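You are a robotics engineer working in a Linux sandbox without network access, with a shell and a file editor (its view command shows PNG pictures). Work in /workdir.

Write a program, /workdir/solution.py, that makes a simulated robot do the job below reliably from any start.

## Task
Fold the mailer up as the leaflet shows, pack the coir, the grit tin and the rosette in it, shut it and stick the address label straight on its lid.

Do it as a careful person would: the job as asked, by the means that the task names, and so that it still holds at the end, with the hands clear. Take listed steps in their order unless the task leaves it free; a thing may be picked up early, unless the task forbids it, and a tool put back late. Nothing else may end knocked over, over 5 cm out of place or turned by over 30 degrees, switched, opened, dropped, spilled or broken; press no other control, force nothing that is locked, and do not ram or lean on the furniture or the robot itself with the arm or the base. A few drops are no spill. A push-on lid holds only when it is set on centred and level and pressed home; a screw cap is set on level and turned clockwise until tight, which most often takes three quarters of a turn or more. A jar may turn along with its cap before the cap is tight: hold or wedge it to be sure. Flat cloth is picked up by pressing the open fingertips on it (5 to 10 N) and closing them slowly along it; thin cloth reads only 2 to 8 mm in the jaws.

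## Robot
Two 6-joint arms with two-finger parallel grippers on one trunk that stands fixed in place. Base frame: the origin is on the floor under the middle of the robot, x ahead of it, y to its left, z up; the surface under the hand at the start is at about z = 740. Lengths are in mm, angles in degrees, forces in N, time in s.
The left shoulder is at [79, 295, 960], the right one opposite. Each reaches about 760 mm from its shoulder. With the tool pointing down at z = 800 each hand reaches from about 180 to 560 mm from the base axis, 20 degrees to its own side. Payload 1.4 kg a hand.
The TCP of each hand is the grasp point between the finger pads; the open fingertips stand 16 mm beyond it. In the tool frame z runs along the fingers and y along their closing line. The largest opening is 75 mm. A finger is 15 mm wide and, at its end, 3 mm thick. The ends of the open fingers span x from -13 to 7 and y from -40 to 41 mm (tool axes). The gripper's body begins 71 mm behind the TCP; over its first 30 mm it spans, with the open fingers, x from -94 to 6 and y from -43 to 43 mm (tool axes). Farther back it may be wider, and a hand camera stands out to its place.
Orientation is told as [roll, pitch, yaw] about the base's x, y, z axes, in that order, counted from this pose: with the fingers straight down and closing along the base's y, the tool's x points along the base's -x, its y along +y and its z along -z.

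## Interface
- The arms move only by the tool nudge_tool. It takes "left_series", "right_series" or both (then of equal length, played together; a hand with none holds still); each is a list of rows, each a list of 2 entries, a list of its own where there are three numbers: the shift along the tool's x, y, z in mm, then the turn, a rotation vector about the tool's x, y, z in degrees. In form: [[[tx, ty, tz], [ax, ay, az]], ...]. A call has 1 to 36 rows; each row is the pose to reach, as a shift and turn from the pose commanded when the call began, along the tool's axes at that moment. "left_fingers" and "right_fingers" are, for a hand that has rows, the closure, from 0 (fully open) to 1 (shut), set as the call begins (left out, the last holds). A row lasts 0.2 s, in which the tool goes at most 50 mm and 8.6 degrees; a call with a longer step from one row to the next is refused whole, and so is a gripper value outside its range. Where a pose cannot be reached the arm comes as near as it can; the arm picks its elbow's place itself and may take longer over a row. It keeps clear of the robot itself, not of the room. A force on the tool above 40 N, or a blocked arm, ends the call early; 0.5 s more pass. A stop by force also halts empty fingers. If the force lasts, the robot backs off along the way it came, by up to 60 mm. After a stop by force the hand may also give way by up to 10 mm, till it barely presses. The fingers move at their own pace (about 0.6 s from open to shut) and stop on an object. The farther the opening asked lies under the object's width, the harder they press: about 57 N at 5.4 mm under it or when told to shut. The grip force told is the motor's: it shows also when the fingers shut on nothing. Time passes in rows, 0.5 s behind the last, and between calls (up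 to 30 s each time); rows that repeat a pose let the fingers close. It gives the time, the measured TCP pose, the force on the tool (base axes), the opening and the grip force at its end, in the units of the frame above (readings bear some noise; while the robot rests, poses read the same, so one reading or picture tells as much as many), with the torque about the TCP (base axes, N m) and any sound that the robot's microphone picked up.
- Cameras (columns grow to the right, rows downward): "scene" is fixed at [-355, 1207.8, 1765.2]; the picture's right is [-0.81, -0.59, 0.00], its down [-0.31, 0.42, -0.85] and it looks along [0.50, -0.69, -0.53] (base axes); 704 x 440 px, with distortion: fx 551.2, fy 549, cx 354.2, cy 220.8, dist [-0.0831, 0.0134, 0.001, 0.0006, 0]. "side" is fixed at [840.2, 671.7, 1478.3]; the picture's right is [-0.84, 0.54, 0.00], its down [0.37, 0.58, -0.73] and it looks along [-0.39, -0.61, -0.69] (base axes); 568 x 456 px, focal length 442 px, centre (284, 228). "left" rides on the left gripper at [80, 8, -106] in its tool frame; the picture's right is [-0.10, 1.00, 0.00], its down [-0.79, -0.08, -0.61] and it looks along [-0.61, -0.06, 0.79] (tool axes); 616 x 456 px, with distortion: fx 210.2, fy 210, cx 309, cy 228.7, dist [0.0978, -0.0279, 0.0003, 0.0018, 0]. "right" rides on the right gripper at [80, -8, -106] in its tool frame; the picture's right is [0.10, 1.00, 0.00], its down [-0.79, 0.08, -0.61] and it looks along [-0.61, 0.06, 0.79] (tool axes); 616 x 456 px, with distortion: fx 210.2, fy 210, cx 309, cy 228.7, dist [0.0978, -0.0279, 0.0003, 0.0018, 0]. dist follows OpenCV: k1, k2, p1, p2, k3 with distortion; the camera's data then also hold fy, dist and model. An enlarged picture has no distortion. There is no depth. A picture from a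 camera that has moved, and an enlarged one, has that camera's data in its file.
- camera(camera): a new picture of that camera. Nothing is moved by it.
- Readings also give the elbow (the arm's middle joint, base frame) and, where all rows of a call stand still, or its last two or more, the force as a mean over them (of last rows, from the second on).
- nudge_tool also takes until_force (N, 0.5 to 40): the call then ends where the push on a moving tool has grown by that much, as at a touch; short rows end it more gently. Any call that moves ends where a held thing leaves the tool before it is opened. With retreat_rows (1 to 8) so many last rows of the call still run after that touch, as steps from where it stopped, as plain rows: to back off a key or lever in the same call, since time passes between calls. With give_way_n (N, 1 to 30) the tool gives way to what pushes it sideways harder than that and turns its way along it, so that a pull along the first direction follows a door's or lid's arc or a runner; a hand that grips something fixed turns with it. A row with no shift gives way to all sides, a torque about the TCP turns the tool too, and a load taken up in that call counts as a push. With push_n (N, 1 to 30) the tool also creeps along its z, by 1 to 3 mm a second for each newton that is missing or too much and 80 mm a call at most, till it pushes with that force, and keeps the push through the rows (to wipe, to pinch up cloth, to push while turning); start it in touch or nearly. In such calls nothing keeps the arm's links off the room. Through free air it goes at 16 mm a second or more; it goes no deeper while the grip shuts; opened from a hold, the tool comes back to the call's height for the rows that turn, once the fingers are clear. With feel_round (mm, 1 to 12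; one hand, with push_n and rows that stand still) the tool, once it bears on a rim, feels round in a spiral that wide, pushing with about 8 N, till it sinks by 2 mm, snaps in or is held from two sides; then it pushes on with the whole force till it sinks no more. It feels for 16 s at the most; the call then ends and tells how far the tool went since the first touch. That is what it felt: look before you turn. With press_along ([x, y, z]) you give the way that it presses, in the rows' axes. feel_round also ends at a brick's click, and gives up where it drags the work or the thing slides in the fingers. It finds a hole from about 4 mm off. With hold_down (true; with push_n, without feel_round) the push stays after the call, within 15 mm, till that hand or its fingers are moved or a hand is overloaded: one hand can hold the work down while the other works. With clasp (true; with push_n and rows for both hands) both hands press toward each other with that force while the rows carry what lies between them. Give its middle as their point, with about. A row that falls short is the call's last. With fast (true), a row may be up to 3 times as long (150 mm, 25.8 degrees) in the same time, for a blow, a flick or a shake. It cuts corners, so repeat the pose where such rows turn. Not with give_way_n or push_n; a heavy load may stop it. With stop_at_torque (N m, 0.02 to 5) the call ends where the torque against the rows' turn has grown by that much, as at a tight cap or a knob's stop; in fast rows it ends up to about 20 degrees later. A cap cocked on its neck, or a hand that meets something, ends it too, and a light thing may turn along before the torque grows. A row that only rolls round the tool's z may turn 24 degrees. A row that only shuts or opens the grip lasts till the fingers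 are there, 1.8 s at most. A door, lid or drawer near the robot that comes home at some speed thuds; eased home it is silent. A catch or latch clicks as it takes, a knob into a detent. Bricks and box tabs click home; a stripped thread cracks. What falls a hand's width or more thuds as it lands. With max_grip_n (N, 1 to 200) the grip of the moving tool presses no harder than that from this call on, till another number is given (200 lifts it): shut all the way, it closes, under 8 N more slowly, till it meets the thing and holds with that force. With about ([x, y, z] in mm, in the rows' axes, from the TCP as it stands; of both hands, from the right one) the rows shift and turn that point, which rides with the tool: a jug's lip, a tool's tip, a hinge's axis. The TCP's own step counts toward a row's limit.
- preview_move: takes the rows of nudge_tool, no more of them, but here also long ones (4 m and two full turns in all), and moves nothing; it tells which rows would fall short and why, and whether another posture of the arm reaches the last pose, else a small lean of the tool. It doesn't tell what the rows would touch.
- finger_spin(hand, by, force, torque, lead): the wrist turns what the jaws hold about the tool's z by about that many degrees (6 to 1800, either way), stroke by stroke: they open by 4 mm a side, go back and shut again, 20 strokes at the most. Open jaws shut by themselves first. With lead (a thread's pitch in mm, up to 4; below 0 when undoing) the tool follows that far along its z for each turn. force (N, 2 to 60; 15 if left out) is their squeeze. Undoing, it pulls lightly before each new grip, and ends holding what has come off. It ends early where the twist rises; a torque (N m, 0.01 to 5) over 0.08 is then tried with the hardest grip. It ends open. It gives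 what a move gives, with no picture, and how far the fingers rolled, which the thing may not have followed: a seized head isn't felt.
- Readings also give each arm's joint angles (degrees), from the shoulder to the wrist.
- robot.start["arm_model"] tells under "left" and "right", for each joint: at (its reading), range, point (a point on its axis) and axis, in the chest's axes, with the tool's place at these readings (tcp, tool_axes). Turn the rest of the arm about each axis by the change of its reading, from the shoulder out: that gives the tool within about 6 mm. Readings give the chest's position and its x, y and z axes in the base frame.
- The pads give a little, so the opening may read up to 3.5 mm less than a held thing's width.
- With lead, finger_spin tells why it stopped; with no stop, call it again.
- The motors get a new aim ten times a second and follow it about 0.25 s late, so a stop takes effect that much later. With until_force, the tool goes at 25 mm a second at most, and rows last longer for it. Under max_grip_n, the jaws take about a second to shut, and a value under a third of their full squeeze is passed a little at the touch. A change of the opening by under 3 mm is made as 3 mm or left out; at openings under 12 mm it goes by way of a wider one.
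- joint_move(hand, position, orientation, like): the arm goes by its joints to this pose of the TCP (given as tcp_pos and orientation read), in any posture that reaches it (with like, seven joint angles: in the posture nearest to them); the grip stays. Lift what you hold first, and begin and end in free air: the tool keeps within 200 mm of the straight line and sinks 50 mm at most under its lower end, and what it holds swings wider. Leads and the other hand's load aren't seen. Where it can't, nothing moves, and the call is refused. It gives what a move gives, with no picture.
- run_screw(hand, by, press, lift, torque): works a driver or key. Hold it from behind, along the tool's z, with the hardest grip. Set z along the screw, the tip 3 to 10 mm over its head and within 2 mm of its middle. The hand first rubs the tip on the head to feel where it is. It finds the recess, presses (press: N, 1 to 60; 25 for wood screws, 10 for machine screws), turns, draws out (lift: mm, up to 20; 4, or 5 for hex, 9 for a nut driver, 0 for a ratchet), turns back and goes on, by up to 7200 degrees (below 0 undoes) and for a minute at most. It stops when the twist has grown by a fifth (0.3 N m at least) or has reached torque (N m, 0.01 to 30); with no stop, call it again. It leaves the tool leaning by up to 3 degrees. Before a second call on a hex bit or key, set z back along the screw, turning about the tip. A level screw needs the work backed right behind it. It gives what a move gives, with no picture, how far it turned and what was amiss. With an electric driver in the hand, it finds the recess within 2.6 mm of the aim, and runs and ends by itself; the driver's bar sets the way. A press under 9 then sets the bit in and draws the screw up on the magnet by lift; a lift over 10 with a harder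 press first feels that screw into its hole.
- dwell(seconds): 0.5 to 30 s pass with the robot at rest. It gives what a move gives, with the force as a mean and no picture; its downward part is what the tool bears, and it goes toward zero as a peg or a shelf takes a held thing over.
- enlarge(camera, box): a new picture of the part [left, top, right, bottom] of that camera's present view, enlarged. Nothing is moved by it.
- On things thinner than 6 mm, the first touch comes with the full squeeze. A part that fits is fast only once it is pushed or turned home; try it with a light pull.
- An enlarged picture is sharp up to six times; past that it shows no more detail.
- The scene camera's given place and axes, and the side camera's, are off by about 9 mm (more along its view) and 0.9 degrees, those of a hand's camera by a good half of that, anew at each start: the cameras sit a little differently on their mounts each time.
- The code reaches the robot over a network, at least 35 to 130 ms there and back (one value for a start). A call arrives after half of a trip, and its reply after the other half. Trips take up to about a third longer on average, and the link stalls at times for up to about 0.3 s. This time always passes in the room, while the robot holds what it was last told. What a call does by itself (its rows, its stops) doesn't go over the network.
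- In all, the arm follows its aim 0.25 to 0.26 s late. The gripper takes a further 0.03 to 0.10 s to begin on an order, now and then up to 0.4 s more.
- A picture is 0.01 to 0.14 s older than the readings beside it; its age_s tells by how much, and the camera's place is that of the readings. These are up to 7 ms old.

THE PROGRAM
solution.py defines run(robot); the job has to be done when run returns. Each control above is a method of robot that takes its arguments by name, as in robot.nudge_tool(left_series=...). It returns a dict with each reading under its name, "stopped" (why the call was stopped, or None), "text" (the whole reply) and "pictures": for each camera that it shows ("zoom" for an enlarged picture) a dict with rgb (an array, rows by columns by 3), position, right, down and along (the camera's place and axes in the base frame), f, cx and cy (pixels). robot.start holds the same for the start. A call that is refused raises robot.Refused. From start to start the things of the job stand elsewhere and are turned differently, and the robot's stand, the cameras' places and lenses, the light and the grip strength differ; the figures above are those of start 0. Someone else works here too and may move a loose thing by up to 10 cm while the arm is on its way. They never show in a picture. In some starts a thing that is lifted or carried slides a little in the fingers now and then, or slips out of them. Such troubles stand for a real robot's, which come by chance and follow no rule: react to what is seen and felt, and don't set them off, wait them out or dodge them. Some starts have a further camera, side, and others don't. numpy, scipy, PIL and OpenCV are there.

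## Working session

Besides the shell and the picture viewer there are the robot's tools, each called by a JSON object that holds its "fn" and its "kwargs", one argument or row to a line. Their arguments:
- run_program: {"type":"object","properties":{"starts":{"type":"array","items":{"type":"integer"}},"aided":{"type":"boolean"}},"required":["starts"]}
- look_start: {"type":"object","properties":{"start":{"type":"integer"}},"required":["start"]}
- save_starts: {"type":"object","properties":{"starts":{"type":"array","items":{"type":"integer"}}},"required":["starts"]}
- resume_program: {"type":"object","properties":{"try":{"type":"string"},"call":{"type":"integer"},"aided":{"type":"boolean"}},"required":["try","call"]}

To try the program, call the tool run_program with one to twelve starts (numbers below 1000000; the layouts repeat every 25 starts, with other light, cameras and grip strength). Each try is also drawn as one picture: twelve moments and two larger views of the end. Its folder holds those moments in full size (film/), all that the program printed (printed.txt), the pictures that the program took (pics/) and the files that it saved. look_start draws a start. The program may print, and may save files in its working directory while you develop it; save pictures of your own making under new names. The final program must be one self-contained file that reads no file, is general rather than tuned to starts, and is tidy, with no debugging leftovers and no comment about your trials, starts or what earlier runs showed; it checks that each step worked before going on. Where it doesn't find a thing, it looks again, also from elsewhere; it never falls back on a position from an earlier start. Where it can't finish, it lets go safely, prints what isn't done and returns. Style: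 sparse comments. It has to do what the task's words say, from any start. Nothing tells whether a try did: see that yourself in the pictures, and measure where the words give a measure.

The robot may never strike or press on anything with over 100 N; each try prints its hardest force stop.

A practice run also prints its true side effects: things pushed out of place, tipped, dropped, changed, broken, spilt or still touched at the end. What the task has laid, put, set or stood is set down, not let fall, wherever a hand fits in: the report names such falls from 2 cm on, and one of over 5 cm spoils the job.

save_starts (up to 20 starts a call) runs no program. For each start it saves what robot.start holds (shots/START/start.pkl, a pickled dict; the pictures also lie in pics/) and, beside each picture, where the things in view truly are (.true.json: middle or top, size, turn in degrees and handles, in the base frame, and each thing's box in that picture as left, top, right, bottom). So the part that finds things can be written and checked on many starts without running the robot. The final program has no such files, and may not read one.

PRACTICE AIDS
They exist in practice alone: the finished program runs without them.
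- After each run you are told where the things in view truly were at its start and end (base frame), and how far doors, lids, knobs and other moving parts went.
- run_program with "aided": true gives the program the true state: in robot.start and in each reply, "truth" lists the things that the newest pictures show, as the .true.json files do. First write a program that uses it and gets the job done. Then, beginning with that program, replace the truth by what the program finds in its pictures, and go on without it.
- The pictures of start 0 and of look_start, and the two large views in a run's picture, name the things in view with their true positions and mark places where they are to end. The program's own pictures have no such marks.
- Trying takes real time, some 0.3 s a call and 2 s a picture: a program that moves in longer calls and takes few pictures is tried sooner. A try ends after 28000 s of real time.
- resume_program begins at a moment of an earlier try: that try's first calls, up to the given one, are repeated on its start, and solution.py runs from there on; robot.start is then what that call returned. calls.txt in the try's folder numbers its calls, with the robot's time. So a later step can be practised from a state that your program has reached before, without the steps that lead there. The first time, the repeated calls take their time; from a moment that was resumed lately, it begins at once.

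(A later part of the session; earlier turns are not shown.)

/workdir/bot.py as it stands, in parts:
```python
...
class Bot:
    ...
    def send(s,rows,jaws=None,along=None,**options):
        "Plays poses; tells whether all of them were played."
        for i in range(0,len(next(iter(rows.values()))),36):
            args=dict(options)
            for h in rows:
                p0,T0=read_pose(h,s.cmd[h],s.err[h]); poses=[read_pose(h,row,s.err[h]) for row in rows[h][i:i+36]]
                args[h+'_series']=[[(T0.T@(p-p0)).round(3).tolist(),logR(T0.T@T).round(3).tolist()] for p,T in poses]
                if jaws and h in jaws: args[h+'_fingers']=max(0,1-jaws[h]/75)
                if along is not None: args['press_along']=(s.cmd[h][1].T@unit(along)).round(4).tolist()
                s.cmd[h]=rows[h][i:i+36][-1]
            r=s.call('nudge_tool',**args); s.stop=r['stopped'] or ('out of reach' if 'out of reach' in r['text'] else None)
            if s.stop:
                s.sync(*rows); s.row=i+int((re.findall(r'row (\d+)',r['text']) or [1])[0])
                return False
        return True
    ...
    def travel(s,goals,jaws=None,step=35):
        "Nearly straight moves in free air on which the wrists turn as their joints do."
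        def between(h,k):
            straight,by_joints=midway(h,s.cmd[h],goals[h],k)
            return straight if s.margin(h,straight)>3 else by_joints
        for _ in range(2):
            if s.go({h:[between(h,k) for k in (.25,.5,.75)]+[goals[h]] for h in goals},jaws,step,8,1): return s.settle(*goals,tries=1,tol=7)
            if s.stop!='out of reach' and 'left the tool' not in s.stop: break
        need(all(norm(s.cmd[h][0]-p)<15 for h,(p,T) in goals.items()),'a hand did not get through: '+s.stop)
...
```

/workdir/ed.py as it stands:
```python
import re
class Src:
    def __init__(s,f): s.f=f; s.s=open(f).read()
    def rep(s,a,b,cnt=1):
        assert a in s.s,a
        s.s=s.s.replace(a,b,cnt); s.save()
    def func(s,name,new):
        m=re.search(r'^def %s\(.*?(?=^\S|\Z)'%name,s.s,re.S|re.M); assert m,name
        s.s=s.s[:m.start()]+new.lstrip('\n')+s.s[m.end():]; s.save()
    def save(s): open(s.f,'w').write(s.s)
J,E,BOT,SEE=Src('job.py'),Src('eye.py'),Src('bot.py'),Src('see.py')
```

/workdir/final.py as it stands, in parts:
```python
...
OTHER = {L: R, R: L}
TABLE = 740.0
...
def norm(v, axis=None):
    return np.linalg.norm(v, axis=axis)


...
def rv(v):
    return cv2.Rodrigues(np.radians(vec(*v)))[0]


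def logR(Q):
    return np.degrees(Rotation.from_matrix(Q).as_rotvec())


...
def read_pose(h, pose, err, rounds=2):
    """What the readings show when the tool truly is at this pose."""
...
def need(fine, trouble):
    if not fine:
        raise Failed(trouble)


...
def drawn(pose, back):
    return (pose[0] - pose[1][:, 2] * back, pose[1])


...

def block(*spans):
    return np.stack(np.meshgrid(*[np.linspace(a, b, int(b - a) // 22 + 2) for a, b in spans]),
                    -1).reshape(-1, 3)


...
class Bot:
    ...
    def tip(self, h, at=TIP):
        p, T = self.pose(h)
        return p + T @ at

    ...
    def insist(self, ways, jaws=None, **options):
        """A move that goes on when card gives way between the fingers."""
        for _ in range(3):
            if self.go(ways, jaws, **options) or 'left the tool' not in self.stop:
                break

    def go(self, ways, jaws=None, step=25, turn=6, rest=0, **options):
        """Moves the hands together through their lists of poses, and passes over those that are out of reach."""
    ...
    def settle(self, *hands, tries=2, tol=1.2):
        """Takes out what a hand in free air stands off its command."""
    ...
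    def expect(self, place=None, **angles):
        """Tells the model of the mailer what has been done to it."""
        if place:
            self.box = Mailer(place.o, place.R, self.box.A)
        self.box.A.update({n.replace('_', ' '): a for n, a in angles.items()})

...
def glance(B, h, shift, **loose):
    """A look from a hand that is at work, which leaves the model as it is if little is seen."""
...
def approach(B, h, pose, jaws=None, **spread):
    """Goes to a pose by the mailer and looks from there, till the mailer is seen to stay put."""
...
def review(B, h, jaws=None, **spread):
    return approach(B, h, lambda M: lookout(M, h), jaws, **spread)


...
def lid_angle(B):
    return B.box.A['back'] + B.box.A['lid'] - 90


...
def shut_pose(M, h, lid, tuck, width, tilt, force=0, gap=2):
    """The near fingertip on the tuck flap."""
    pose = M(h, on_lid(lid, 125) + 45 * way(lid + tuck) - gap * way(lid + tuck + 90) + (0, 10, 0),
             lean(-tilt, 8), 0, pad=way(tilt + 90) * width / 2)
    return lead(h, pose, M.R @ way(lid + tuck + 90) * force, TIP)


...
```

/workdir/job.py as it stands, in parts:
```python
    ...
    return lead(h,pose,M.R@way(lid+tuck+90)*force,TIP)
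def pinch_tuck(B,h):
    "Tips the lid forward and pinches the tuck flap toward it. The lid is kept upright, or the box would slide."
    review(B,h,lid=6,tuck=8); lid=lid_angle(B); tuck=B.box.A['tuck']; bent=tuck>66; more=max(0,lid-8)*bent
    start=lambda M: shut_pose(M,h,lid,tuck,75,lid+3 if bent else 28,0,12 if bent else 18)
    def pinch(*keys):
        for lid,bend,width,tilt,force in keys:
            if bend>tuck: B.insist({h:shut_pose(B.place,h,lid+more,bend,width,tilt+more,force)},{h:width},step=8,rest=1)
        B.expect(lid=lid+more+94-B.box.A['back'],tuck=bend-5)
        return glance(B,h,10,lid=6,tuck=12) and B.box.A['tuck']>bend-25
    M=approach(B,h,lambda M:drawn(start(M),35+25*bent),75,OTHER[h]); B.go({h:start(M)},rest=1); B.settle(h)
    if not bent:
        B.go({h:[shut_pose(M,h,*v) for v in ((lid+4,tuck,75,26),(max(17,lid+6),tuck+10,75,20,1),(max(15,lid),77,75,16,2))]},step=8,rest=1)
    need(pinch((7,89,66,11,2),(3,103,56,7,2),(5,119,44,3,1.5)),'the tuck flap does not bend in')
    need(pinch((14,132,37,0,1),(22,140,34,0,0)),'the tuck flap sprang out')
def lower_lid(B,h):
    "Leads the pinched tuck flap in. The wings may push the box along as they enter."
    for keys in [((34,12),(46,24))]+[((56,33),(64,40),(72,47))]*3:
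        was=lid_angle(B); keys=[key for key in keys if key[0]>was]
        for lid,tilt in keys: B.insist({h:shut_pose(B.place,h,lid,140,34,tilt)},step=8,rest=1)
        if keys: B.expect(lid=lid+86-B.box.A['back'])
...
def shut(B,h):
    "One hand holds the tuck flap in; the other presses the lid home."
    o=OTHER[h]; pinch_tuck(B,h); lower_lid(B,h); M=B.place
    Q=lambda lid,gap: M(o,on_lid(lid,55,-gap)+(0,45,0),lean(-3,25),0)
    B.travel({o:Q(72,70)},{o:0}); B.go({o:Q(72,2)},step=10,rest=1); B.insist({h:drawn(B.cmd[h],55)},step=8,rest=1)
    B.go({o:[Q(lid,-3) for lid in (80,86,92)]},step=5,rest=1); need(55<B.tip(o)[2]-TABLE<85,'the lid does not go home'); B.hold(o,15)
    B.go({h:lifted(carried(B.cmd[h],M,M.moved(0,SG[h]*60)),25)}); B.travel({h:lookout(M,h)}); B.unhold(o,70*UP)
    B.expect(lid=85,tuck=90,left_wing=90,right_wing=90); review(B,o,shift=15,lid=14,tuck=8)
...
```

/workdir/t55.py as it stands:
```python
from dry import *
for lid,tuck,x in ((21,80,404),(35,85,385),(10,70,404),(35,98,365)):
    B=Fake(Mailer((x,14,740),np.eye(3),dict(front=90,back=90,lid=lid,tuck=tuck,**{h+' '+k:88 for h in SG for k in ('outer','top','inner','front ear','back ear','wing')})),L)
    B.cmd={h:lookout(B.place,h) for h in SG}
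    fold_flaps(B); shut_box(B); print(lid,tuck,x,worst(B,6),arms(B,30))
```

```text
truly, at the start (base frame, mm): mailer middle [325.0, -55.0, 741.0], turned -112.0 degrees; coir middle [519.0, 324.0, 760.0], turned -105.0 degrees; mailer inside top [328.0, -56.0, 743.0], turned -112.0 degrees; grit tin middle [437.0, 347.0, 760.0], turned -105.0 degrees; rosette middle [357.0, 370.0, 766.0], turned -105.0 degrees; address label middle [379.0, -363.0, 815.0], turned -82.0 degrees; mailer front wall middle [233.0, -19.0, 741.0], turned to 0.0 degrees (shut 90.0, open 0.0); mailer right front ear middle [187.0, -139.0, 741.0], turned to -0.0 degrees (shut 90.0, open 0.0); mailer right outer wall middle [274.0, -183.0, 741.0], turned to 0.0 degrees (shut 90.0, open 0.0); mailer left front ear middle [282.0, 101.0, 741.0], turned to -0.0 degrees (shut 90.0, open 0.0); mailer back wall middle [416.0, -91.0, 741.0], turned to -0.0 degrees (shut 90.0, open 0.0); mailer left outer wall middle [376.0, 73.0, 741.0], turned to 0.0 degrees (shut 90.0, open 0.0); mailer right wall top middle [260.0, -218.0, 741.0], turned to 0.0 degrees (shut 90.0, open 0.0); mailer right back ear middle [367.0, -210.0, 741.0], turned to 0.0 degrees (shut 90.0, open 0.0); mailer left wall top middle [390.0, 109.0, 741.0], turned to 0.0 degrees (shut 90.0, open 0.0); goods board middle [437.0, 347.0, 744.0], turned -105.0 degrees
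truly, at the end (base frame, mm): mailer middle [417.0, -13.0, 741.0], turned -77.0 degrees; coir middle [422.0, -58.0, 754.0], turned 102.0 degrees; mailer inside top [421.0, -12.0, 743.0], turned -77.0 degrees; grit tin middle [409.0, 5.0, 754.0], turned -139.0 degrees; rosette middle [399.0, 50.0, 760.0], turned -117.0 degrees; address label middle [415.0, -13.0, 810.0], turned -77.0 degrees; mailer left wall top middle [394.0, 84.0, 811.0], turned to 81.5 degrees (shut 90.0, open 0.0); mailer right wall top middle [440.0, -111.0, 811.0], turned to 79.3 degrees (shut 90.0, open 0.0); mailer right front ear middle [405.0, -119.0, 775.0], turned to 89.6 degrees (shut 90.0, open 0.0); label feeder middle [416.0, -357.0, 777.0], turned -82.0 degrees; mailer left front ear middle [359.0, 76.0, 775.0], turned to 89.6 degrees (shut 90.0, open 0.0); mailer left outer wall middle [393.0, 88.0, 776.0], turned to 89.7 degrees (shut 90.0, open 0.0); mailer left lid wing middle [396.0, 77.0, 782.0], turned to 89.2 degrees (shut 90.0, open 0.0); mailer right outer wall middle [441.0, -114.0, 776.0], turned to 89.7 degrees (shut 90.0, open 0.0); mailer left inner wall middle [395.0, 81.0, 778.0], turned to 97.8 degrees (shut 90.0, open 0.0); mailer right lid wing middle [439.0, -103.0, 782.0], turned to 89.2 degrees (shut 90.0, open 0.0)
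truly, parts that move: mailer front wall turns from 90 (shut) to 0 (open) degrees: 0 at the start, 0 to 90.7 on the way, 89.4 at the end; mailer right front ear turns from 90 (shut) to 0 (open) degrees: -0 at the start, -0.4 to 167.7 on the way, 89.6 at the end; mailer right outer wall turns from 90 (shut) to 0 (open) degrees: 0 at the start, 0 to 90.4 on the way, 89.7 at the end; mailer left front ear turns from 90 (shut) to 0 (open) degrees: -0 at the start, -0.1 to 172 on the way, 89.6 at the end; mailer back wall turns from 90 (shut) to 0 (open) degrees: -0 at the start, -0.2 to 162.9 on the way, 91 at the end; mailer left outer wall turns from 90 (shut) to 0 (open) degrees: 0 at the start, -0.2 to 90.4 on the way, 89.7 at the end; mailer right wall top turns from 90 (shut) to 0 (open) degrees: 0 at the start, -1.1 to 83.8 on the way, 79.3 at the end; mailer right back ear turns from 90 (shut) to 0 (open) degrees: 0 at the start, -78.8 to 172 on the way, 89.6 at the end

start 79: the program ran to its end; ended at 989 s after 569 calls; force stops 3, the hardest at 41 N; side effects: none; picture: runs/182_start79/film.png
truly, at the start (base frame, mm): mailer middle [327.0, 143.0, 741.0], turned -83.0 degrees; coir middle [260.0, 475.0, 760.0], turned 78.0 degrees; mailer inside top [331.0, 144.0, 743.0], turned -83.0 degrees; grit tin middle [343.0, 457.0, 760.0], turned 78.0 degrees; rosette middle [424.0, 438.0, 766.0], turned 78.0 degrees; address label middle [394.0, -254.0, 815.0], turned -61.0 degrees; mailer right front ear middle [247.0, 3.0, 741.0], turned to -0.0 degrees (shut 90.0, open 0.0); mailer right outer wall middle [345.0, 6.0, 741.0], turned to 0.0 degrees (shut 90.0, open 0.0); mailer right wall top middle [350.0, -31.0, 741.0], turned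 to 0.0 degrees (shut 90.0, open 0.0); mailer front wall middle [230.0, 130.0, 741.0], turned to 0.0 degrees (shut 90.0, open 0.0); mailer right inner wall middle [355.0, -68.0, 741.0], turned to 0.0 degrees (shut 90.0, open 0.0); mailer right back ear middle [440.0, 28.0, 741.0], turned to 0.0 degrees (shut 90.0, open 0.0); mailer left outer wall middle [309.0, 280.0, 741.0], turned to 0.0 degrees (shut 90.0, open 0.0); mailer left wall top middle [304.0, 317.0, 741.0], turned to 0.0 degrees (shut 90.0, open 0.0); mailer left front ear middle [214.0, 258.0, 741.0], turned to -0.0 degrees (shut 90.0, open 0.0); mailer left inner wall middle [299.0, 354.0, 741.0], turned to 0.0 degrees (shut 90.0, open 0.0)
truly, at the end (base frame, mm): mailer middle [412.0, -7.0, 741.0], turned -75.0 degrees; coir middle [416.0, -51.0, 754.0], turned -76.0 degrees; mailer inside top [415.0, -6.0, 743.0], turned -75.0 degrees; grit tin middle [406.0, 7.0, 754.0], turned 49.0 degrees; rosette middle [389.0, 55.0, 760.0], turned 48.0 degrees; address label middle [409.0, -7.0, 810.0], turned -74.0 degrees; label feeder middle [427.0, -239.0, 777.0], turned -62.0 degrees; mailer left wall top middle [386.0, 90.0, 811.0], turned to 81.9 degrees (shut 90.0, open 0.0); mailer right wall top middle [437.0, -104.0, 811.0], turned to 86.0 degrees (shut 90.0, open 0.0); mailer right front ear middle [403.0, -113.0, 775.0], turned to 89.6 degrees (shut 90.0, open 0.0); mailer left front ear middle [351.0, 80.0, 775.0], turned to 89.6 degrees (shut 90.0, open 0.0); mailer left outer wall middle [385.0, 93.0, 776.0], turned to 89.7 degrees (shut 90.0, open 0.0); mailer left lid wing middle [388.0, 82.0, 782.0], turned to 89.2 degrees (shut 90.0, open 0.0); mailer left inner wall middle [387.0, 86.0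, 777.0], turned to 97.4 degrees (shut 90.0, open 0.0); mailer right outer wall middle [438.0, -107.0, 776.0], turned to 89.6 degrees (shut 90.0, open 0.0); mailer right lid wing middle [436.0, -96.0, 782.0], turned to 89.2 degrees (shut 90.0, open 0.0)
truly, parts that move: mailer right front ear turns from 90 (shut) to 0 (open) degrees: -0 at the start, -0.1 to 167 on the way, 89.6 at the end; mailer right outer wall turns from 90 (shut) to 0 (open) degrees: 0 at the start, -2.7 to 90.4 on the way, 89.6 at the end; mailer right wall top turns from 90 (shut) to 0 (open) degrees: 0 at the start, -1.1 to 91.7 on the way, 86 at the end; mailer front wall turns from 90 (shut) to 0 (open) degrees: 0 at the start, 0 to 91.1 on the way, 89.3 at the end; mailer right inner wall turns from 90 (shut) to 0 (open) degrees: 0 at the start, -1.2 to 110.3 on the way, 93.3 at the end; mailer right back ear turns from 90 (shut) to 0 (open) degrees: 0 at the start, -78.8 to 172 on the way, 89.6 at the end; mailer left outer wall turns from 90 (shut) to 0 (open) degrees: 0 at the start, -0.1 to 90.4 on the way, 89.7 at the end; mailer left wall top turns from 90 (shut) to 0 (open) degrees: 0 at the start, -7 to 99.1 on the way, 81.9 at the end

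start 106: the program ran to its end; ended at 1011 s after 609 calls; force stops 0; side effects: none; picture: runs/182_start106/film.png
truly, at the start (base frame, mm): mailer middle [356.0, -95.0, 741.0], turned -104.0 degrees; coir middle [531.0, 401.0, 760.0], turned -29.0 degrees; mailer inside top [360.0, -96.0, 743.0], turned -104.0 degrees; grit tin middle [490.0, 326.0, 760.0], turned -29.0 degrees; rosette middle [449.0, 254.0, 766.0], turned -29.0 degrees; address label middle [437.0, -374.0, 815.0], turned -112.0 degrees; mailer front wall middle [261.0, -70.0, 741.0], turned to 0.0 degrees (shut 90.0, open 0.0); mailer left inner wall middle [410.0, 111.0, 741.0], turned to 0.0 degrees (shut 90.0, open 0.0); mailer left wall top middle [400.0, 75.0, 741.0], turned to 0.0 degrees (shut 90.0, open 0.0); mailer right outer wall middle [322.0, -229.0, 741.0], turned to 0.0 degrees (shut 90.0, open 0.0); mailer right front ear middle [230.0, -195.0, 741.0], turned to -0.0 degrees (shut 90.0, open 0.0); mailer left front ear middle [294.0, 54.0, 741.0], turned to -0.0 degrees (shut 90.0, open 0.0); mailer back wall middle [452.0, -120.0, 741.0], turned to -0.0 degrees (shut 90.0, open 0.0); mailer left outer wall middle [391.0, 39.0, 741.0], turned to 0.0 degrees (shut 90.0, open 0.0); mailer right wall top middle [312.0, -265.0, 741.0], turned to 0.0 degrees (shut 90.0, open 0.0); mailer right back ear middle [418.0, -244.0, 741.0], turned to 0.0 degrees (shut 90.0, open 0.0)
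truly, at the end (base frame, mm): mailer middle [414.0, 30.0, 741.0], turned -82.0 degrees; coir middle [420.0, -19.0, 754.0], turned -82.0 degrees; mailer inside top [418.0, 31.0, 743.0], turned -82.0 degrees; grit tin middle [415.0, 43.0, 754.0], turned -82.0 degrees; rosette middle [406.0, 94.0, 760.0], turned -47.0 degrees; address label middle [416.0, 33.0, 810.0], turned -83.0 degrees; mailer right wall top middle [428.0, -69.0, 811.0], turned to 87.4 degrees (shut 90.0, open 0.0); mailer left wall top middle [401.0, 129.0, 811.0], turned to 89.4 degrees (shut 90.0, open 0.0); mailer right front ear middle [393.0, -74.0, 775.0], turned to 89.6 degrees (shut 90.0, open 0.0); mailer left front ear middle [366.0, 125.0, 775.0], turned to 89.6 degrees (shut 90.0, open 0.0); mailer right outer wall middle [428.0, -72.0, 776.0], turned to 89.6 degrees (shut 90.0, open 0.0); mailer left outer wall middle [400.0, 133.0, 776.0], turned to 89.6 degrees (shut 90.0, open 0.0); mailer right lid wing middle [427.0, -61.0, 782.0], turned to 89.2 degrees (shut 90.0, open 0.0); mailer left lid wing middle [402.0, 122.0, 782.0], turned to 89.2 degrees (shut 90.0, open 0.0); mailer right inner wall middle [427.0, -65.0, 777.0], turned to 92.0 degrees (shut 90.0, open 0.0); mailer left inner wall middle [401.0, 126.0, 777.0], turned to 90.0 degrees (shut 90.0, open 0.0)
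truly, parts that move: mailer front wall turns from 90 (shut) to 0 (open) degrees: 0 at the start, 0 to 93.3 on the way, 89.3 at the end; mailer left inner wall turns from 90 (shut) to 0 (open) degrees: 0 at the start, -1.1 to 104.9 on the way, 90 at the end; mailer left wall top turns from 90 (shut) to 0 (open) degrees: 0 at the start, 0 to 94.9 on the way, 89.4 at the end; mailer right outer wall turns from 90 (shut) to 0 (open) degrees: 0 at the start, -0.1 to 90.4 on the way, 89.6 at the end; mailer right front ear turns from 90 (shut) to 0 (open) degrees: -0 at the start, -0 to 172 on the way, 89.6 at the end; mailer left front ear turns from 90 (shut) to 0 (open) degrees: -0 at the start, -0 to 161.9 on the way, 89.6 at the end; mailer back wall turns from 90 (shut) to 0 (open) degrees: -0 at the start, -0.1 to 163.1 on the way, 91 at the end; mailer left outer wall turns from 90 (shut) to 0 (open) degrees: 0 at the start, -0.7 to 90.4 on the way, 89.6 at the end

start 101: the program ran to its end; ended at 984 s after 576 calls; force stops 0; side effects: none; picture: runs/182_start101/film.png
truly, at the start (base frame, mm): mailer middle [318.0, 11.0, 741.0], turned -90.0 degrees; coir middle [345.0, 336.0, 760.0], turned 78.0 degrees; mailer inside top [322.0, 11.0, 743.0], turned -90.0 degrees; grit tin middle [428.0, 317.0, 760.0], turned 78.0 degrees; rosette middle [509.0, 298.0, 766.0], turned 78.0 degrees; address label middle [383.0, -396.0, 815.0], turned -59.0 degrees; mailer front wall middle [219.0, 11.0, 741.0], turned to 0.0 degrees (shut 90.0, open 0.0); mailer right front ear middle [220.0, -118.0, 741.0], turned to -0.0 degrees (shut 90.0, open 0.0); mailer right outer wall middle [317.0, -127.0, 741.0], turned to 0.0 degrees (shut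 90.0, open 0.0); mailer right wall top middle [317.0, -165.0, 741.0], turned to 0.0 degrees (shut 90.0, open 0.0); mailer right inner wall middle [317.0, -202.0, 741.0], turned to 0.0 degrees (shut 90.0, open 0.0); mailer right back ear middle [414.0, -118.0, 741.0], turned to 0.0 degrees (shut 90.0, open 0.0); mailer back wall middle [416.0, 10.0, 741.0], turned to -0.0 degrees (shut 90.0, open 0.0); mailer left front ear middle [221.0, 140.0, 741.0], turned to -0.0 degrees (shut 90.0, open 0.0); mailer left outer wall middle [318.0, 149.0, 741.0], turned to 0.0 degrees (shut 90.0, open 0.0); mailer left back ear middle [415.0, 139.0, 741.0], turned to 0.0 degrees (shut 90.0, open 0.0)
truly, at the end (base frame, mm): mailer middle [422.0, -5.0, 741.0], turned -70.0 degrees; coir middle [435.0, -54.0, 754.0], turned -73.0 degrees; mailer inside top [426.0, -4.0, 743.0], turned -70.0 degrees; grit tin middle [420.0, 3.0, 754.0], turned 68.0 degrees; rosette middle [395.0, 49.0, 760.0], turned 68.0 degrees; address label middle [421.0, -7.0, 810.0], turned -70.0 degrees; mailer left wall top middle [389.0, 89.0, 811.0], turned to 81.8 degrees (shut 90.0, open 0.0); mailer right wall top middle [456.0, -99.0, 811.0], turned to 81.0 degrees (shut 90.0, open 0.0); mailer right front ear middle [422.0, -111.0, 775.0], turned to 89.6 degrees (shut 90.0, open 0.0); mailer left outer wall middle [388.0, 93.0, 776.0], turned to 89.7 degrees (shut 90.0, open 0.0); mailer left front ear middle [355.0, 77.0, 775.0], turned to 89.6 degrees (shut 90.0, open 0.0); mailer left lid wing middle [392.0, 82.0, 782.0], turned to 89.2 degrees (shut 90.0, open 0.0); mailer left inner wall middle [390.0, 86.0, 777.0], turned to 97.6 degrees (shut 90.0, open 0.0); mailer right outer wall middle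 [457.0, -103.0, 776.0], turned to 89.7 degrees (shut 90.0, open 0.0); mailer left back ear middle [421.0, 101.0, 774.0], turned to 89.6 degrees (shut 90.0, open 0.0); mailer right lid wing middle [454.0, -92.0, 782.0], turned to 89.2 degrees (shut 90.0, open 0.0)
truly, parts that move: mailer front wall turns from 90 (shut) to 0 (open) degrees: 0 at the start, 0 to 91 on the way, 89.3 at the end; mailer right front ear turns from 90 (shut) to 0 (open) degrees: -0 at the start, -1.4 to 162.9 on the way, 89.6 at the end; mailer right outer wall turns from 90 (shut) to 0 (open) degrees: 0 at the start, 0 to 90.4 on the way, 89.7 at the end; mailer right wall top turns from 90 (shut) to 0 (open) degrees: 0 at the start, 0 to 84.9 on the way, 81 at the end; mailer right inner wall turns from 90 (shut) to 0 (open) degrees: 0 at the start, -0.1 to 109.4 on the way, 98.3 at the end; mailer right back ear turns from 90 (shut) to 0 (open) degrees: 0 at the start, -78.8 to 171.7 on the way, 89.6 at the end; mailer back wall turns from 90 (shut) to 0 (open) degrees: -0 at the start, -0.1 to 162.9 on the way, 91 at the end; mailer left front ear turns from 90 (shut) to 0 (open) degrees: -0 at the start, -0 to 172 on the way, 89.6 at the end

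start 102: the program ran to its end; ended at 999 s after 598 calls; force stops 1, the hardest at 44 N; side effects: none; picture: runs/182_start102/film.png
truly, at the start (base frame, mm): mailer middle [303.0, 32.0, 741.0], turned -75.0 degrees; coir middle [327.0, 424.0, 760.0], turned 38.0 degrees; mailer inside top [307.0, 33.0, 743.0], turned -75.0 degrees; grit tin middle [380.0, 358.0, 760.0], turned 38.0 degrees; rosette middle [431.0, 291.0, 766.0], turned 38.0 degrees; address label middle [353.0, -352.0, 815.0], turned -95.0 degrees; mailer left back ear middle [364.0, 181.0, 741.0], turned to 0.0 degrees (shut 90.0, open 0.0); mailer left inner wall middle [248.0, 238.0, 741.0], turned to 0.0 degrees (shut 90.0, open 0.0); goods board middle [380.0, 358.0, 744.0], turned 38.0 degrees; mailer left wall top middle [258.0, 202.0, 741.0], turned to 0.0 degrees (shut 90.0, open 0.0); mailer left outer wall middle [268.0, 165.0, 741.0], turned to 0.0 degrees (shut 90.0, open 0.0); mailer front wall middle [208.0, 6.0, 741.0], turned to 0.0 degrees (shut 90.0, open 0.0); mailer left lid wing middle [462.0, 196.0, 741.0], turned to 0.0 degrees (shut 90.0, open 0.0); mailer right front ear middle [242.0, -118.0, 741.0], turned to -0.0 degrees (shut 90.0, open 0.0); mailer right outer wall middle [338.0, -102.0, 741.0], turned to 0.0 degrees (shut 90.0, open 0.0); mailer right wall top middle [348.0, -138.0, 741.0], turned to 0.0 degrees (shut 90.0, open 0.0)
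truly, at the end (base frame, mm): mailer middle [404.0, -5.0, 741.0], turned -76.0 degrees; coir middle [414.0, -53.0, 754.0], turned -76.0 degrees; mailer inside top [408.0, -4.0, 743.0], turned -76.0 degrees; grit tin middle [400.0, 5.0, 754.0], turned 8.0 degrees; rosette middle [382.0, 58.0, 760.0], turned 24.0 degrees; address label middle [405.0, -3.0, 810.0], turned -76.0 degrees; mailer left wall top middle [381.0, 92.0, 811.0], turned to 84.5 degrees (shut 90.0, open 0.0); mailer right wall top middle [428.0, -102.0, 811.0], turned to 77.2 degrees (shut 90.0, open 0.0); mailer right front ear middle [393.0, -111.0, 775.0], turned to 89.6 degrees (shut 90.0, open 0.0); mailer left front ear middle [346.0, 84.0, 775.0], turned to 89.6 degrees (shut 90.0, open 0.0); mailer left outer wall middle [380.0, 96.0, 776.0], turned to 89.6 degrees (shut 90.0, open 0.0); label feeder middle [390.0, -355.0, 777.0], turned -95.0 degrees; mailer left lid wing middle [383.0, 85.0, 783.0], turned to 89.2 degrees (shut 90.0, open 0.0); mailer left inner wall middle [381.0, 89.0, 777.0], turned to 94.9 degrees (shut 90.0, open 0.0); mailer right outer wall middle [428.0, -106.0, 776.0], turned to 89.7 degrees (shut 90.0, open 0.0); mailer right lid wing middle [426.0, -95.0, 783.0], turned to 89.2 degrees (shut 90.0, open 0.0)
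truly, parts that move: mailer left back ear turns from 90 (shut) to 0 (open) degrees: 0 at the start, -78.8 to 172 on the way, 89.6 at the end; mailer left inner wall turns from 90 (shut) to 0 (open) degrees: 0 at the start, -0.1 to 110.6 on the way, 94.9 at the end; mailer left wall top turns from 90 (shut) to 0 (open) degrees: 0 at the start, -0.2 to 98.2 on the way, 84.5 at the end; mailer left outer wall turns from 90 (shut) to 0 (open) degrees: 0 at the start, -0.8 to 90.4 on the way, 89.6 at the end; mailer front wall turns from 90 (shut) to 0 (open) degrees: 0 at the start, 0 to 91.1 on the way, 89.4 at the end; mailer left lid wing turns from 90 (shut) to 0 (open) degrees: 0 at the start, -11.4 to 160.9 on the way, 89.2 at the end; mailer right front ear turns from 90 (shut) to 0 (open) degrees: -0 at the start, -1.3 to 165.1 on the way, 89.6 at the end; mailer right outer wall turns from 90 (shut) to 0 (open) degrees: 0 at the start, -0.8 to 90.4 on the way, 89.7 at the end

start 116: the program ran to its end; ended at 1013 s after 594 calls; force stops 2, the hardest at 47 N; side effects: none; picture: runs/182_start116/film.png
truly, at the start (base frame, mm): mailer middle [346.0, 28.0, 741.0], turned -115.0 degrees; coir middle [275.0, 333.0, 760.0], turned 115.0 degrees; mailer inside top [350.0, 27.0, 743.0], turned -115.0 degrees; grit tin middle [351.0, 370.0, 760.0], turned 115.0 degrees; rosette middle [427.0, 404.0, 766.0], turned 115.0 degrees; address label middle [423.0, -392.0, 815.0], turned -69.0 degrees; mailer left front ear middle [311.0, 186.0, 741.0], turned to -0.0 degrees (shut 90.0, open 0.0); label feeder middle [458.0, -379.0, 777.0], turned -69.0 degrees; goods board middle [351.0, 370.0, 744.0], turned 115.0 degrees; mailer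 left wall top middle [419.0, 188.0, 741.0], turned to 0.0 degrees (shut 90.0, open 0.0); mailer left inner wall middle [435.0, 222.0, 741.0], turned to 0.0 degrees (shut 90.0, open 0.0); mailer left outer wall middle [404.0, 154.0, 741.0], turned to 0.0 degrees (shut 90.0, open 0.0); mailer front wall middle [257.0, 69.0, 741.0], turned to 0.0 degrees (shut 90.0, open 0.0); mailer right inner wall middle [258.0, -165.0, 741.0], turned to 0.0 degrees (shut 90.0, open 0.0); mailer left back ear middle [488.0, 105.0, 741.0], turned to 0.0 degrees (shut 90.0, open 0.0); mailer right wall top middle [273.0, -131.0, 741.0], turned to 0.0 degrees (shut 90.0, open 0.0)
truly, at the end (base frame, mm): mailer middle [420.0, -2.0, 741.0], turned -70.0 degrees; coir middle [435.0, -53.0, 754.0], turned 109.0 degrees; mailer inside top [424.0, 0.0, 743.0], turned -70.0 degrees; grit tin middle [419.0, 6.0, 754.0], turned 106.0 degrees; rosette middle [394.0, 55.0, 760.0], turned 107.0 degrees; address label middle [419.0, 2.0, 810.0], turned -69.0 degrees; mailer left wall top middle [386.0, 92.0, 811.0], turned to 82.0 degrees (shut 90.0, open 0.0); mailer right wall top middle [455.0, -96.0, 811.0], turned to 84.3 degrees (shut 90.0, open 0.0); mailer right front ear middle [421.0, -108.0, 775.0], turned to 89.6 degrees (shut 90.0, open 0.0); mailer left front ear middle [353.0, 80.0, 775.0], turned to 89.6 degrees (shut 90.0, open 0.0); mailer left outer wall middle [385.0, 95.0, 776.0], turned to 89.7 degrees (shut 90.0, open 0.0); mailer left lid wing middle [389.0, 85.0, 782.0], turned to 89.2 degrees (shut 90.0, open 0.0); mailer left inner wall middle [387.0, 89.0, 777.0], turned to 97.3 degrees (shut 90.0, open 0.0); mailer right outer wall middle [456.0, -99.0, 776.0],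 turned to 89.6 degrees (shut 90.0, open 0.0); mailer right lid wing middle [452.0, -89.0, 782.0], turned to 89.2 degrees (shut 90.0, open 0.0); mailer right inner wall middle [453.0, -92.0, 777.0], turned to 95.0 degrees (shut 90.0, open 0.0)
truly, parts that move: mailer left front ear turns from 90 (shut) to 0 (open) degrees: -0 at the start, -0 to 172 on the way, 89.6 at the end; mailer left wall top turns from 90 (shut) to 0 (open) degrees: 0 at the start, -1.9 to 97.9 on the way, 82 at the end; mailer left inner wall turns from 90 (shut) to 0 (open) degrees: 0 at the start, -1.7 to 106.7 on the way, 97.3 at the end; mailer left outer wall turns from 90 (shut) to 0 (open) degrees: 0 at the start, -0.3 to 90.4 on the way, 89.7 at the end; mailer front wall turns from 90 (shut) to 0 (open) degrees: 0 at the start, 0 to 91.1 on the way, 89.3 at the end; mailer right inner wall turns from 90 (shut) to 0 (open) degrees: 0 at the start, -0.8 to 117.1 on the way, 95 at the end; mailer left back ear turns from 90 (shut) to 0 (open) degrees: 0 at the start, -78.5 to 172 on the way, 89.6 at the end; mailer right wall top turns from 90 (shut) to 0 (open) degrees: 0 at the start, -0.6 to 88.3 on the way, 84.3 at the end
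```

```bash
cd /workdir; ./bs 182; grep -B12 -A30 -m1 FAILED runs/182_start114/log.txt | cut -c1-200
```

```text
## 182_start101 == end /576 t=983 stops:0 short:0
## 182_start102 == end /598 t=998 stops:1 short:1
## 182_start106 == end /609 t=1010 stops:0 short:1
## 182_start108 == end /609 t=1038 stops:1 short:1
## 182_start109 == end /677 t=1107 stops:1 short:8
## 182_start110 == end /594 t=963 stops:1 short:0
## 182_start113 == end /638 t=1145 stops:1 short:5
FAILED shut_box the lid does not come down
  ALL front 91 | back 90 | lid 23 | tuck 142 | left front ear 90 | left back ear 90 | left wing 87 | left outer 90 | left top 81 | left inner 98 | right front ear 90 | right back ear 90 | right wing 88 | right outer 90 | right top 79 | right inner 100 | M [407.4   0.1] 2
## 182_start114 == to_packing /291 t=501 stops:0 short:0
FAILED to_packing row 4 steps farther than a row can; nothing moved
  ALL front 89 | back 90 | lid -16 | left front ear 90 | left back ear 90 | left wing 2 | left outer 90 | left top 84 | left inner 95 | right front ear 90 | right back ear 90 | right outer 90 | right top 86 | right inner 94 | M [403.   12.5] 0
--
FAILED stock row 4 steps farther than a row can; nothing moved
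## 182_start116 == end /594 t=1012 stops:2 short:0
## 182_start123 == shut_box /484 t=837 stops:0 short:1
FAILED shut_box the lid does not come down
  ALL front 91 | back 90 | lid 32 | tuck 140 | left front ear 90 | left back ear 90 | left wing 88 | left outer 90 | left top 86 | left inner 94 | right front ear 90 | right back ear 90 | right wing 87 | right outer 90 | right top 81 | right inner 98 | M [409.8   3.3] 3
--
FAILED shut_box the lid does not stay shut
  ALL front 90 | back 91 | lid 48 | tuck 86 | left front ear 90 | left back ear 90 | left wing 88 | left outer 90 | left top 86 | left inner 94 | right front ear 90 | right back ear 90 | right wing 88 | right outer 90 | right top 81 | right inner 98 | M [476.8   5.8] -6
## 182_start124 == end /617 t=1025 stops:0 short:1
## 182_start79 == end /569 t=988 stops:3 short:3
  File "/workdir/dev.py", line 32, in call
    s.n+=1; r=super().call(name,**kw); s.note(r)
              ~~~~~~~~~~~~^^^^^^^^^^^
  File "/workdir/bot.py", line 79, in call
    r=getattr(s.robot,name)(**kw)
    return self._answer()
           ~~~~~~~~~~~~^^
Refused: row 4 steps farther than a row can; nothing moved

FAILED to_packing row 4 steps farther than a row can; nothing moved
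  ALL front 89 | back 90 | lid -16 | left front ear 90 | left back ear 90 | left wing 2 | left outer 90 | left top 84 | left inner 95 | right front ear 90 | right back ear 90 | right outer 90 | right 
301 release:602 jaws L -53 212 171 F 0 0 0 w75
302 release:604 go L -54 217 192 F 0 0 -4 w75
303 release:602 jaws R 4 101 136 F 3 -3 -2 w74.8
304 release:604 go R -22 99 198 F 0 1 -4 w74.8
FAILED stock row 4 steps farther than a row can; nothing moved
```

```bash
cd /workdir && W=150 ./sg 182_start123 shut_box | head -120
```

```text
== shut_box /447 t=782
448 approach:74 trav L -51 212 171 F -4 0 -1 w30.4
449 pinch_tuck:480 LOOK L q0.58 err 2 0 r-0.3 t0 lid=-4/-4? tuck=48/51? Rtop=88/81
450 approach:74 trav L 73 13 290 F -7 7 -6 w75
451 pinch_tuck:487 LOOK R q0.56 err 1 -1 r-0.3 t0 Rtop=88/81
452 pinch_tuck:487 go L 86 10 260 F 0 -1 2 w75
453 pinch_tuck:487 sett L 88 9 256 F -9 7 -4 w75
454 pinch_tuck:489 go L 28 11 201 F -6 6 -1 w75 lid=18 tuck=76
455 pinch:484 insi L 41 11 198 F -8 7 -1 w66 lid=11 tuck=87
456 pinch:484 insi L 46 12 189 F -10 8 -1 w55.9 lid=8 tuck=101
457 pinch:484 insi L 41 11 175 F -7 4 3 w44 lid=10 tuck=118
458 pinch:486 LOOK L q0.45 err 5 1 r-0.1 t0 lid=11/10 tuck=116/118 Rtop=88/81
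459 pinch:484 insi L 34 12 156 F 0 0 2 w37.1 lid=13 tuck=134
460 pinch:484 insi L 26 11 144 F 6 -5 6 w33.5 lid=20 tuck=143
461 pinch:486 LOOK L q0.43 err 2 -4 r-0.4 t0 lid=24/20 tuck=144/143 Rtop=88/81
462 lower_lid:496 insi L 10 10 131 F 0 2 1 w33.7 lid=33 Rwin=87
463 lower_lid:496 insi L -1 11 118 F 3 -4 4 w33.7 lid=45
464 lower_lid:498 LOOK R q0.50 err 2 -1 r-0.2 t0 lid=45/45 tuck=142/144 Rtop=88/81
465 lower_lid:498 LOOK L q0.36 err 0 -4 r-0.1 t0 lid=46/45 tuck=144/144 Rtop=88/81
466 lower_lid:496 insi L -8 10 106 F 2 0 2 w33.7 lid=55
467 lower_lid:496 insi L -12 10 96 F -1 1 6 w33.7 lid=62
468 lower_lid:496 insi L -16 11 84 F -1 1 4 w33.7 lid=71 y=10
469 lower_lid:498 LOOK R q0.42 err 0 -1 r-0.1 t0 lid=70/71 tuck=144/144
470 lower_lid:498 LOOK L q0.46 err -1 0 r-0.1 t0 lid=71/71 tuck=143/144
471 lower_lid:503 insi L -10 12 107 F 0 0 -2 w33.7 lid=55 x=408 y=4
472 lower_lid:503 insi L 1 13 126 F -6 5 -1 w33.7 lid=41 tuck=141
473 lower_lid:503 insi L 10 13 137 F -7 5 -2 w33.7 lid=32
FAILED shut_box the lid does not come down
  ALL front 91 | back 90 | lid 32 | tuck 140 | left front ear 90 | left back ear 90 | left wing 88 | left outer 90 | left top 86 | left inner 94 | rig
476 release:602 jaws L 9 14 137 F -1 1 0 w75 lid=36 tuck=117
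477 release:604 go L -4 21 201 F -1 1 -4 w75 tuck=86 x=413
478 release:602 jaws R -65 205 172 F 1 0 1 w74.6
479 release:604 go R -64 208 194 F 1 -1 -4 w74.6
480 approach:74 trav R -75 209 171 F 6 0 1 w74.6
481 take_stock:611 LOOK R q0.34 err 1 -1 r-0.2 t0 back=65/90 lid=32/34 tuck=123/86 Lwin=76/88 Rwin=77/87 Rtop=88/81
482 approach:74 trav L -54 218 172 F 6 0 1 w75
483 take_stock:611 LOOK L q0.49 err 1 1 r-0.1 t0 back=92/90? lid=33/34? tuck=90/86? Lwin=91/88 Rwin=77/87
== fold_flaps /483 t=833
484 fold_flaps:456 trav L -54 220 172 F 3 -1 1 w75
== shut_box /484 t=837
485 approach:74 trav L -54 220 172 F 3 -1 1 w75
486 pinch_tuck:480 LOOK L q0.50 err 2 2 r-0.2 t0 lid=33/34? tuck=90/86? Rwin=77/87 Rinn=92/98
487 approach:74 trav L -60 21 230 F 0 1 2 w75
488 pinch_tuck:487 LOOK R q0.46 err 1 -3 r0.1 t0 Rwin=77/87 Rinn=92/98
489 pinch_tuck:487 go L -23 12 185 F -1 1 1 w75
490 pinch_tuck:487 sett L -21 9 180 F -4 6 -1 w75
491 pinch_tuck:487 sett L -21 7 180 F -3 6 -1 w75
492 pinch:484 insi L -8 6 166 F -6 7 0 w55.9 tuck=98
493 pinch:484 insi L -13 7 151 F -6 7 -1 w44 lid=39 tuck=106 x=423
494 pinch:486 LOOK L q0.34 err 5 1 r0.0 t0 lid=37/39 tuck=102/106 Rwin=77/88
495 pinch:484 insi L -26 8 131 F -7 6 1 w37.1 lid=51 tuck=104 x=446 yaw=-3
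496 pinch:484 insi L -34 6 116 F 0 0 5 w33.3 lid=60 x=450
497 pinch:486 LOOK L q0.25 err 2 -5 r-1.5 t0 lid=56/60 tuck=141/104 Rwin=77/88
498 lower_lid:498 LOOK R q0.37 err 0 -3 r-0.3 t0 lid=56/60 tuck=135/104 Rwin=77/88
499 lower_lid:498 LOOK L q0.36 err 1 2 r-0.4 t0 lid=57/60 tuck=145/104 Rwin=77/88
500 lower_lid:496 insi L -43 7 92 F 1 -1 2 w33.3 lid=73 x=473 y=7 yaw=-6
501 lower_lid:496 insi L -44 8 86 F -2 0 6 w33.2 front=91 x=477
502 lower_lid:498 LOOK R q0.33 err 1 -2 r0.1 t0 lid=73/75 tuck=132/104 Rwin=77/89
503 lower_lid:498 LOOK L q0.42 err 2 3 r0.6 t0 lid=73/75 tuck=129/104 Rwin=77/89
504 shut:509 trav R 34 41 157 F -9 7 -2 w0 y=5
505 shut:509 go R 7 45 90 F 8 -3 4 w0 lid=75
506 shut:509 insi L -85 6 118 F 4 -4 -2 w33.2
507 shut:510 go R 8 43 84 F -4 7 26 w0 tuck=101
508 shut:510 hold R 9 43 87 F -6 7 12 w0
509 shut:510 hold R 9 44 86 F 2 0 16 w0
510 shut:511 go L -87 71 142 F 3 -4 -1 w33.2
511 shut:511 trav L -52 217 169 F -9 -1 -2 w33.2
512 shut:511 unho R 10 43 149 F -2 2 -3 w0 lid=48 tuck=86
513 approach:74 trav R -52 212 171 F 4 -1 -1 w0
514 shut:512 LOOK R q0.47 err 1 -2 r0.1 t0 lid=47/48? tuck=87/86? Rinn=91/98
FAILED shut_box the lid does not stay shut
  ALL front 90 | back 91 | lid 48 | tuck 86 | left front ear 90 | left back ear 90 | left wing 88 | left outer 90 | left top 86 | left inner 94 | righ
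517 release:602 jaws L -51 215 170 F -1 0 0 w75
518 release:604 go L -52 218 191 F 1 -1 -4 w75
519 release:604 go R -52 215 194 F 0 0 -3 w0
GAVE UP
```

```bash
cd /workdir && W=200 ./sg 182_start114 to_packing | head -40; grep -n "CRASH" -B12 runs/182_start114/log.txt | cut -c1-160 | head -30
```

```text
== to_packing /291 t=501
292 to_packing:325 trav L -57 217 160 F 1 0 -2 w30.4 front=89
293 to_packing:325 trav L -56 215 168 F 0 1 -3 w30.4
294 to_packing:328 trav L -44 222 170 F -6 -1 -2 w30.4
295 tow:183 go R 3 101 32 F -5 3 1 w8.6 x=403 y=12 yaw=0
296 let_go:238 jaws R 3 102 33 F -4 3 1 w39.6
297 let_go:238 leav R 7 98 135 F 0 -1 -3 w39.6
CRASH urn True
       ~~~~~~^^^^^^^^^^^^^^^^^^^^^^^^^^^^^^^^^^^^^^^^^^^^^^^^^^^^^^^^^^
  File "/workdir/bot.py", line 120, in send
    r=s.call('nudge_tool',**args); s.stop=r['stopped'] or ('out of reach' if 'out of reach' in r['text'] else None)
  File "/workdir/dev.py", line 32, in call
    s.n+=1; r=super().call(name,**kw); s.note(r)
              ~~~~~~~~~~~~^^^^^^^^^^^
  File "/workdir/bot.py", line 79, in call
    r=getattr(s.robot,name)(**kw)
    return self._answer()
           ~~~~~~~~~~~~^^
Refused: row 4 steps farther than a row can; nothing moved

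FAILED to_packing row 4 steps farther than a row can; nothing moved
  ALL front 89 | back 90 | lid -16 | left front ear 90 | left back ear 90 | left wing 2 | left outer 90 | left top 84 | left inner 95 | right front ear 90 | right back ear 90 | right outer 90 | right 
301 release:602 jaws L -53 212 171 F 0 0 0 w75
302 release:604 go L -54 217 192 F 0 0 -4 w75
303 release:602 jaws R 4 101 136 F 3 -3 -2 w74.8
304 release:604 go R -22 99 198 F 0 1 -4 w74.8
FAILED stock row 4 steps farther than a row can; nothing moved
289-287 stroke:267 jaws L -3 98 38 F 3 -2 0 w11 Ltop=69 Linn=108
290-288 stroke:267 insi L -2 99 18 F -5 1 21 w9.2 Ltop=84 Linn=96 x=387 y=0 !! heard: click, click
291-289 stroke:268 jaws L -7 99 12 F -2 1 5 w18.4
292-290 seat:284 jaws L -6 99 12 F -2 1 2 w30.4
293-291 seat:284 leav L -14 99 89 F 1 0 -2 w30.4
294-== to_packing /291 t=501
295-292 to_packing:325 trav L -57 217 160 F 1 0 -2 w30.4 front=89
296-293 to_packing:325 trav L -56 215 168 F 0 1 -3 w30.4
297-294 to_packing:328 trav L -44 222 170 F -6 -1 -2 w30.4
298-295 tow:183 go R 3 101 32 F -5 3 1 w8.6 x=403 y=12 yaw=0
299-296 let_go:238 jaws R 3 102 33 F -4 3 1 w39.6
300-297 let_go:238 leav R 7 98 135 F 0 -1 -3 w39.6
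301:CRASH urn True
```

```bash
cd /workdir && cat > e5.py <<'E'
from ed import *
BOT.rep('''poses=[read_pose(h,row,s.err[h]) for row in rows[h][i:i+36]]
''','''poses=paced((p0,T0),[read_pose(h,row,s.err[h]) for row in rows[h][i:i+36]])
''')
BOT.rep('''def block(*spans)''','''def paced(start,poses):
    "The poses, each within a row's longest step of the one before."
    out=[start]
    for p,T in poses:
        p0,T0=out[-1]; turn=logR(T0.T@T)
        out.append((p0+(p-p0)*49/max(49,norm(p-p0)),T0@rv(turn*8.4/max(8.4,norm(turn)))))
    return out[1:]
def block(*spans)''')
BOT.rep("jaws,step,8,1): return","jaws,step,7.6,1): return")
J.func('pinch_tuck','''
def pinch_tuck(B,h):
    "Pinches the tuck flap toward the lid. The lid is kept near upright, or the box would slide."
    review(B,h,lid=6,tuck=8); lid=lid_angle(B); tuck=B.box.A['tuck']; bent=tuck>66; more=np.clip(lid-8,0,10)*bent
    start=lambda M: shut_pose(M,h,lid,tuck,75,lid+3 if bent else 28,0,12 if bent else 18)
    def pinch(*keys):
        for lid,bend,width,tilt,force in keys:
            if bend>tuck: B.insist({h:shut_pose(B.place,h,lid+more,bend,width,tilt+more,force)},{h:width},step=8,rest=1)
        B.expect(lid=lid+more+94-B.box.A['back'],tuck=bend-5)
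        return glance(B,h,10,lid=6,tuck=12) and B.box.A['tuck']>bend-25
    M=approach(B,h,lambda M:drawn(start(M),35+25*bent),75,OTHER[h]); B.go({h:start(M)},rest=1); B.settle(h)
    if not bent:
        B.go({h:[shut_pose(M,h,*v) for v in ((lid+4,tuck,75,26),(max(17,lid+6),tuck+10,75,20,1),(max(15,lid),77,75,16,2))]},step=8,rest=1)
    elif lid>22:
        B.go({h:[shut_pose(M,h,v,tuck+4,75,v+3,1) for v in (lid,lid/2+8,16)]},step=8,rest=1)
        B.expect(lid=108-B.box.A['back']); glance(B,OTHER[h],12,lid=8,tuck=8)
    need(pinch((7,89,66,11,2),(3,103,56,7,2),(5,119,44,3,1.5)),'the tuck flap does not bend in')
    need(pinch((14,132,37,0,1),(22,140,34,0,0)),'the tuck flap sprang out')
''')
J.rep("need(55<B.tip(o)[2]-TABLE<85,'the lid does not go home')","need(55<B.tip(o)[2]-TABLE<81,'the lid does not go home')")
E
python3 e5.py; python3 t55.py; grep -h -A0 "shut:510 go" runs/18[012]_*/log.txt runs/18[01]_*/log.txt | cut -c1-80 | head -30; grep -hE "shut:[0-9]+ go R" runs/18[01]_*/log.txt | awk '{print $7}' | sort -n | uniq -c | tr '\n' ' '; python3 build.py; awk 'length>110{print FILENAME":"FNR": "$0}' final.py
```

```text
21 80 404  
35 85 385 shut:512LT -0 
10 70 404 pinch_tuck:487L 1J4 
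35 98 365 shut:512LT -20 shut:514LT -19 
448 shut:510 go R 7 45 73 F -3 6 14 w0 lid=91 tuck=89
--
485 shut:510 go R 2 52 72 F -4 6 7 w0 lid=91 tuck=89
--
493 shut:510 go R 7 51 73 F -4 5 13 w0 lid=91 tuck=89
--
495 shut:510 go R 8 44 72 F 0 2 15 w0 lid=91 tuck=89 Rwin=89
--
498 shut:510 go R 6 50 74 F -6 4 9 w0 lid=91 tuck=89
--
480 shut:510 go R 4 50 73 F 0 1 8 w0 lid=91 tuck=89 Rwin=89
--
524 shut:510 go R 4 46 72 F 1 1 8 w0 lid=91 tuck=89
--
483 shut:510 go R 4 47 71 F 1 1 10 w0 lid=91 tuck=89
--
507 shut:510 go R 8 43 84 F -4 7 26 w0 tuck=101
--
503 shut:510 go R 8 47 74 F -3 4 14 w0 lid=91 tuck=89
--
457 shut:510 go R 3 51 72 F 0 1 14 w0 lid=91 tuck=89 Rwin=89
      1 67       3 71       9 72       3 73       1 74       1 88       1 89       3 90       4 91       3 92       3 93       2 94 2421 lines; 10 long
final.py:832:         """Moves the hands together through their lists of poses, and passes over those that are out of reach."""
final.py:1040:     """Brings the model of the mailer up to date from a hand's picture; a free hand may look from elsewhere."""
final.py:1154:     """The place near x and yaw where the mailer lies clear of the things around, and the hands reach their poses without meeting any.
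final.py:1264:     """The hand on its wing. wall and lid are counted from the table, and skew turns the hand in the wing's plane."""
final.py:1566:     """Turns the front wall with the other hand, which holds it. Past upright, its ears would jam on the table."""
final.py:1816: # For each of the goods: its widths, where along the box it lands and where it is slid to, and the hand's lean.
final.py:1867:     """Takes one of the goods off the board; gives the pose there, the hand's lean and how high it holds the thing."""
final.py:2203:     """The right hand on the outer front corner of the label, which is bent up by tilt; z is the height of the bend."""
final.py:2224:     """The label's corner z over the lid. A hand that slews far is rolled up, to keep its lower finger off the lid."""
final.py:2311:     """Brings the label over the lid, high enough for its hanging end; gives how it sits in the fingers, if it is seen."""
```

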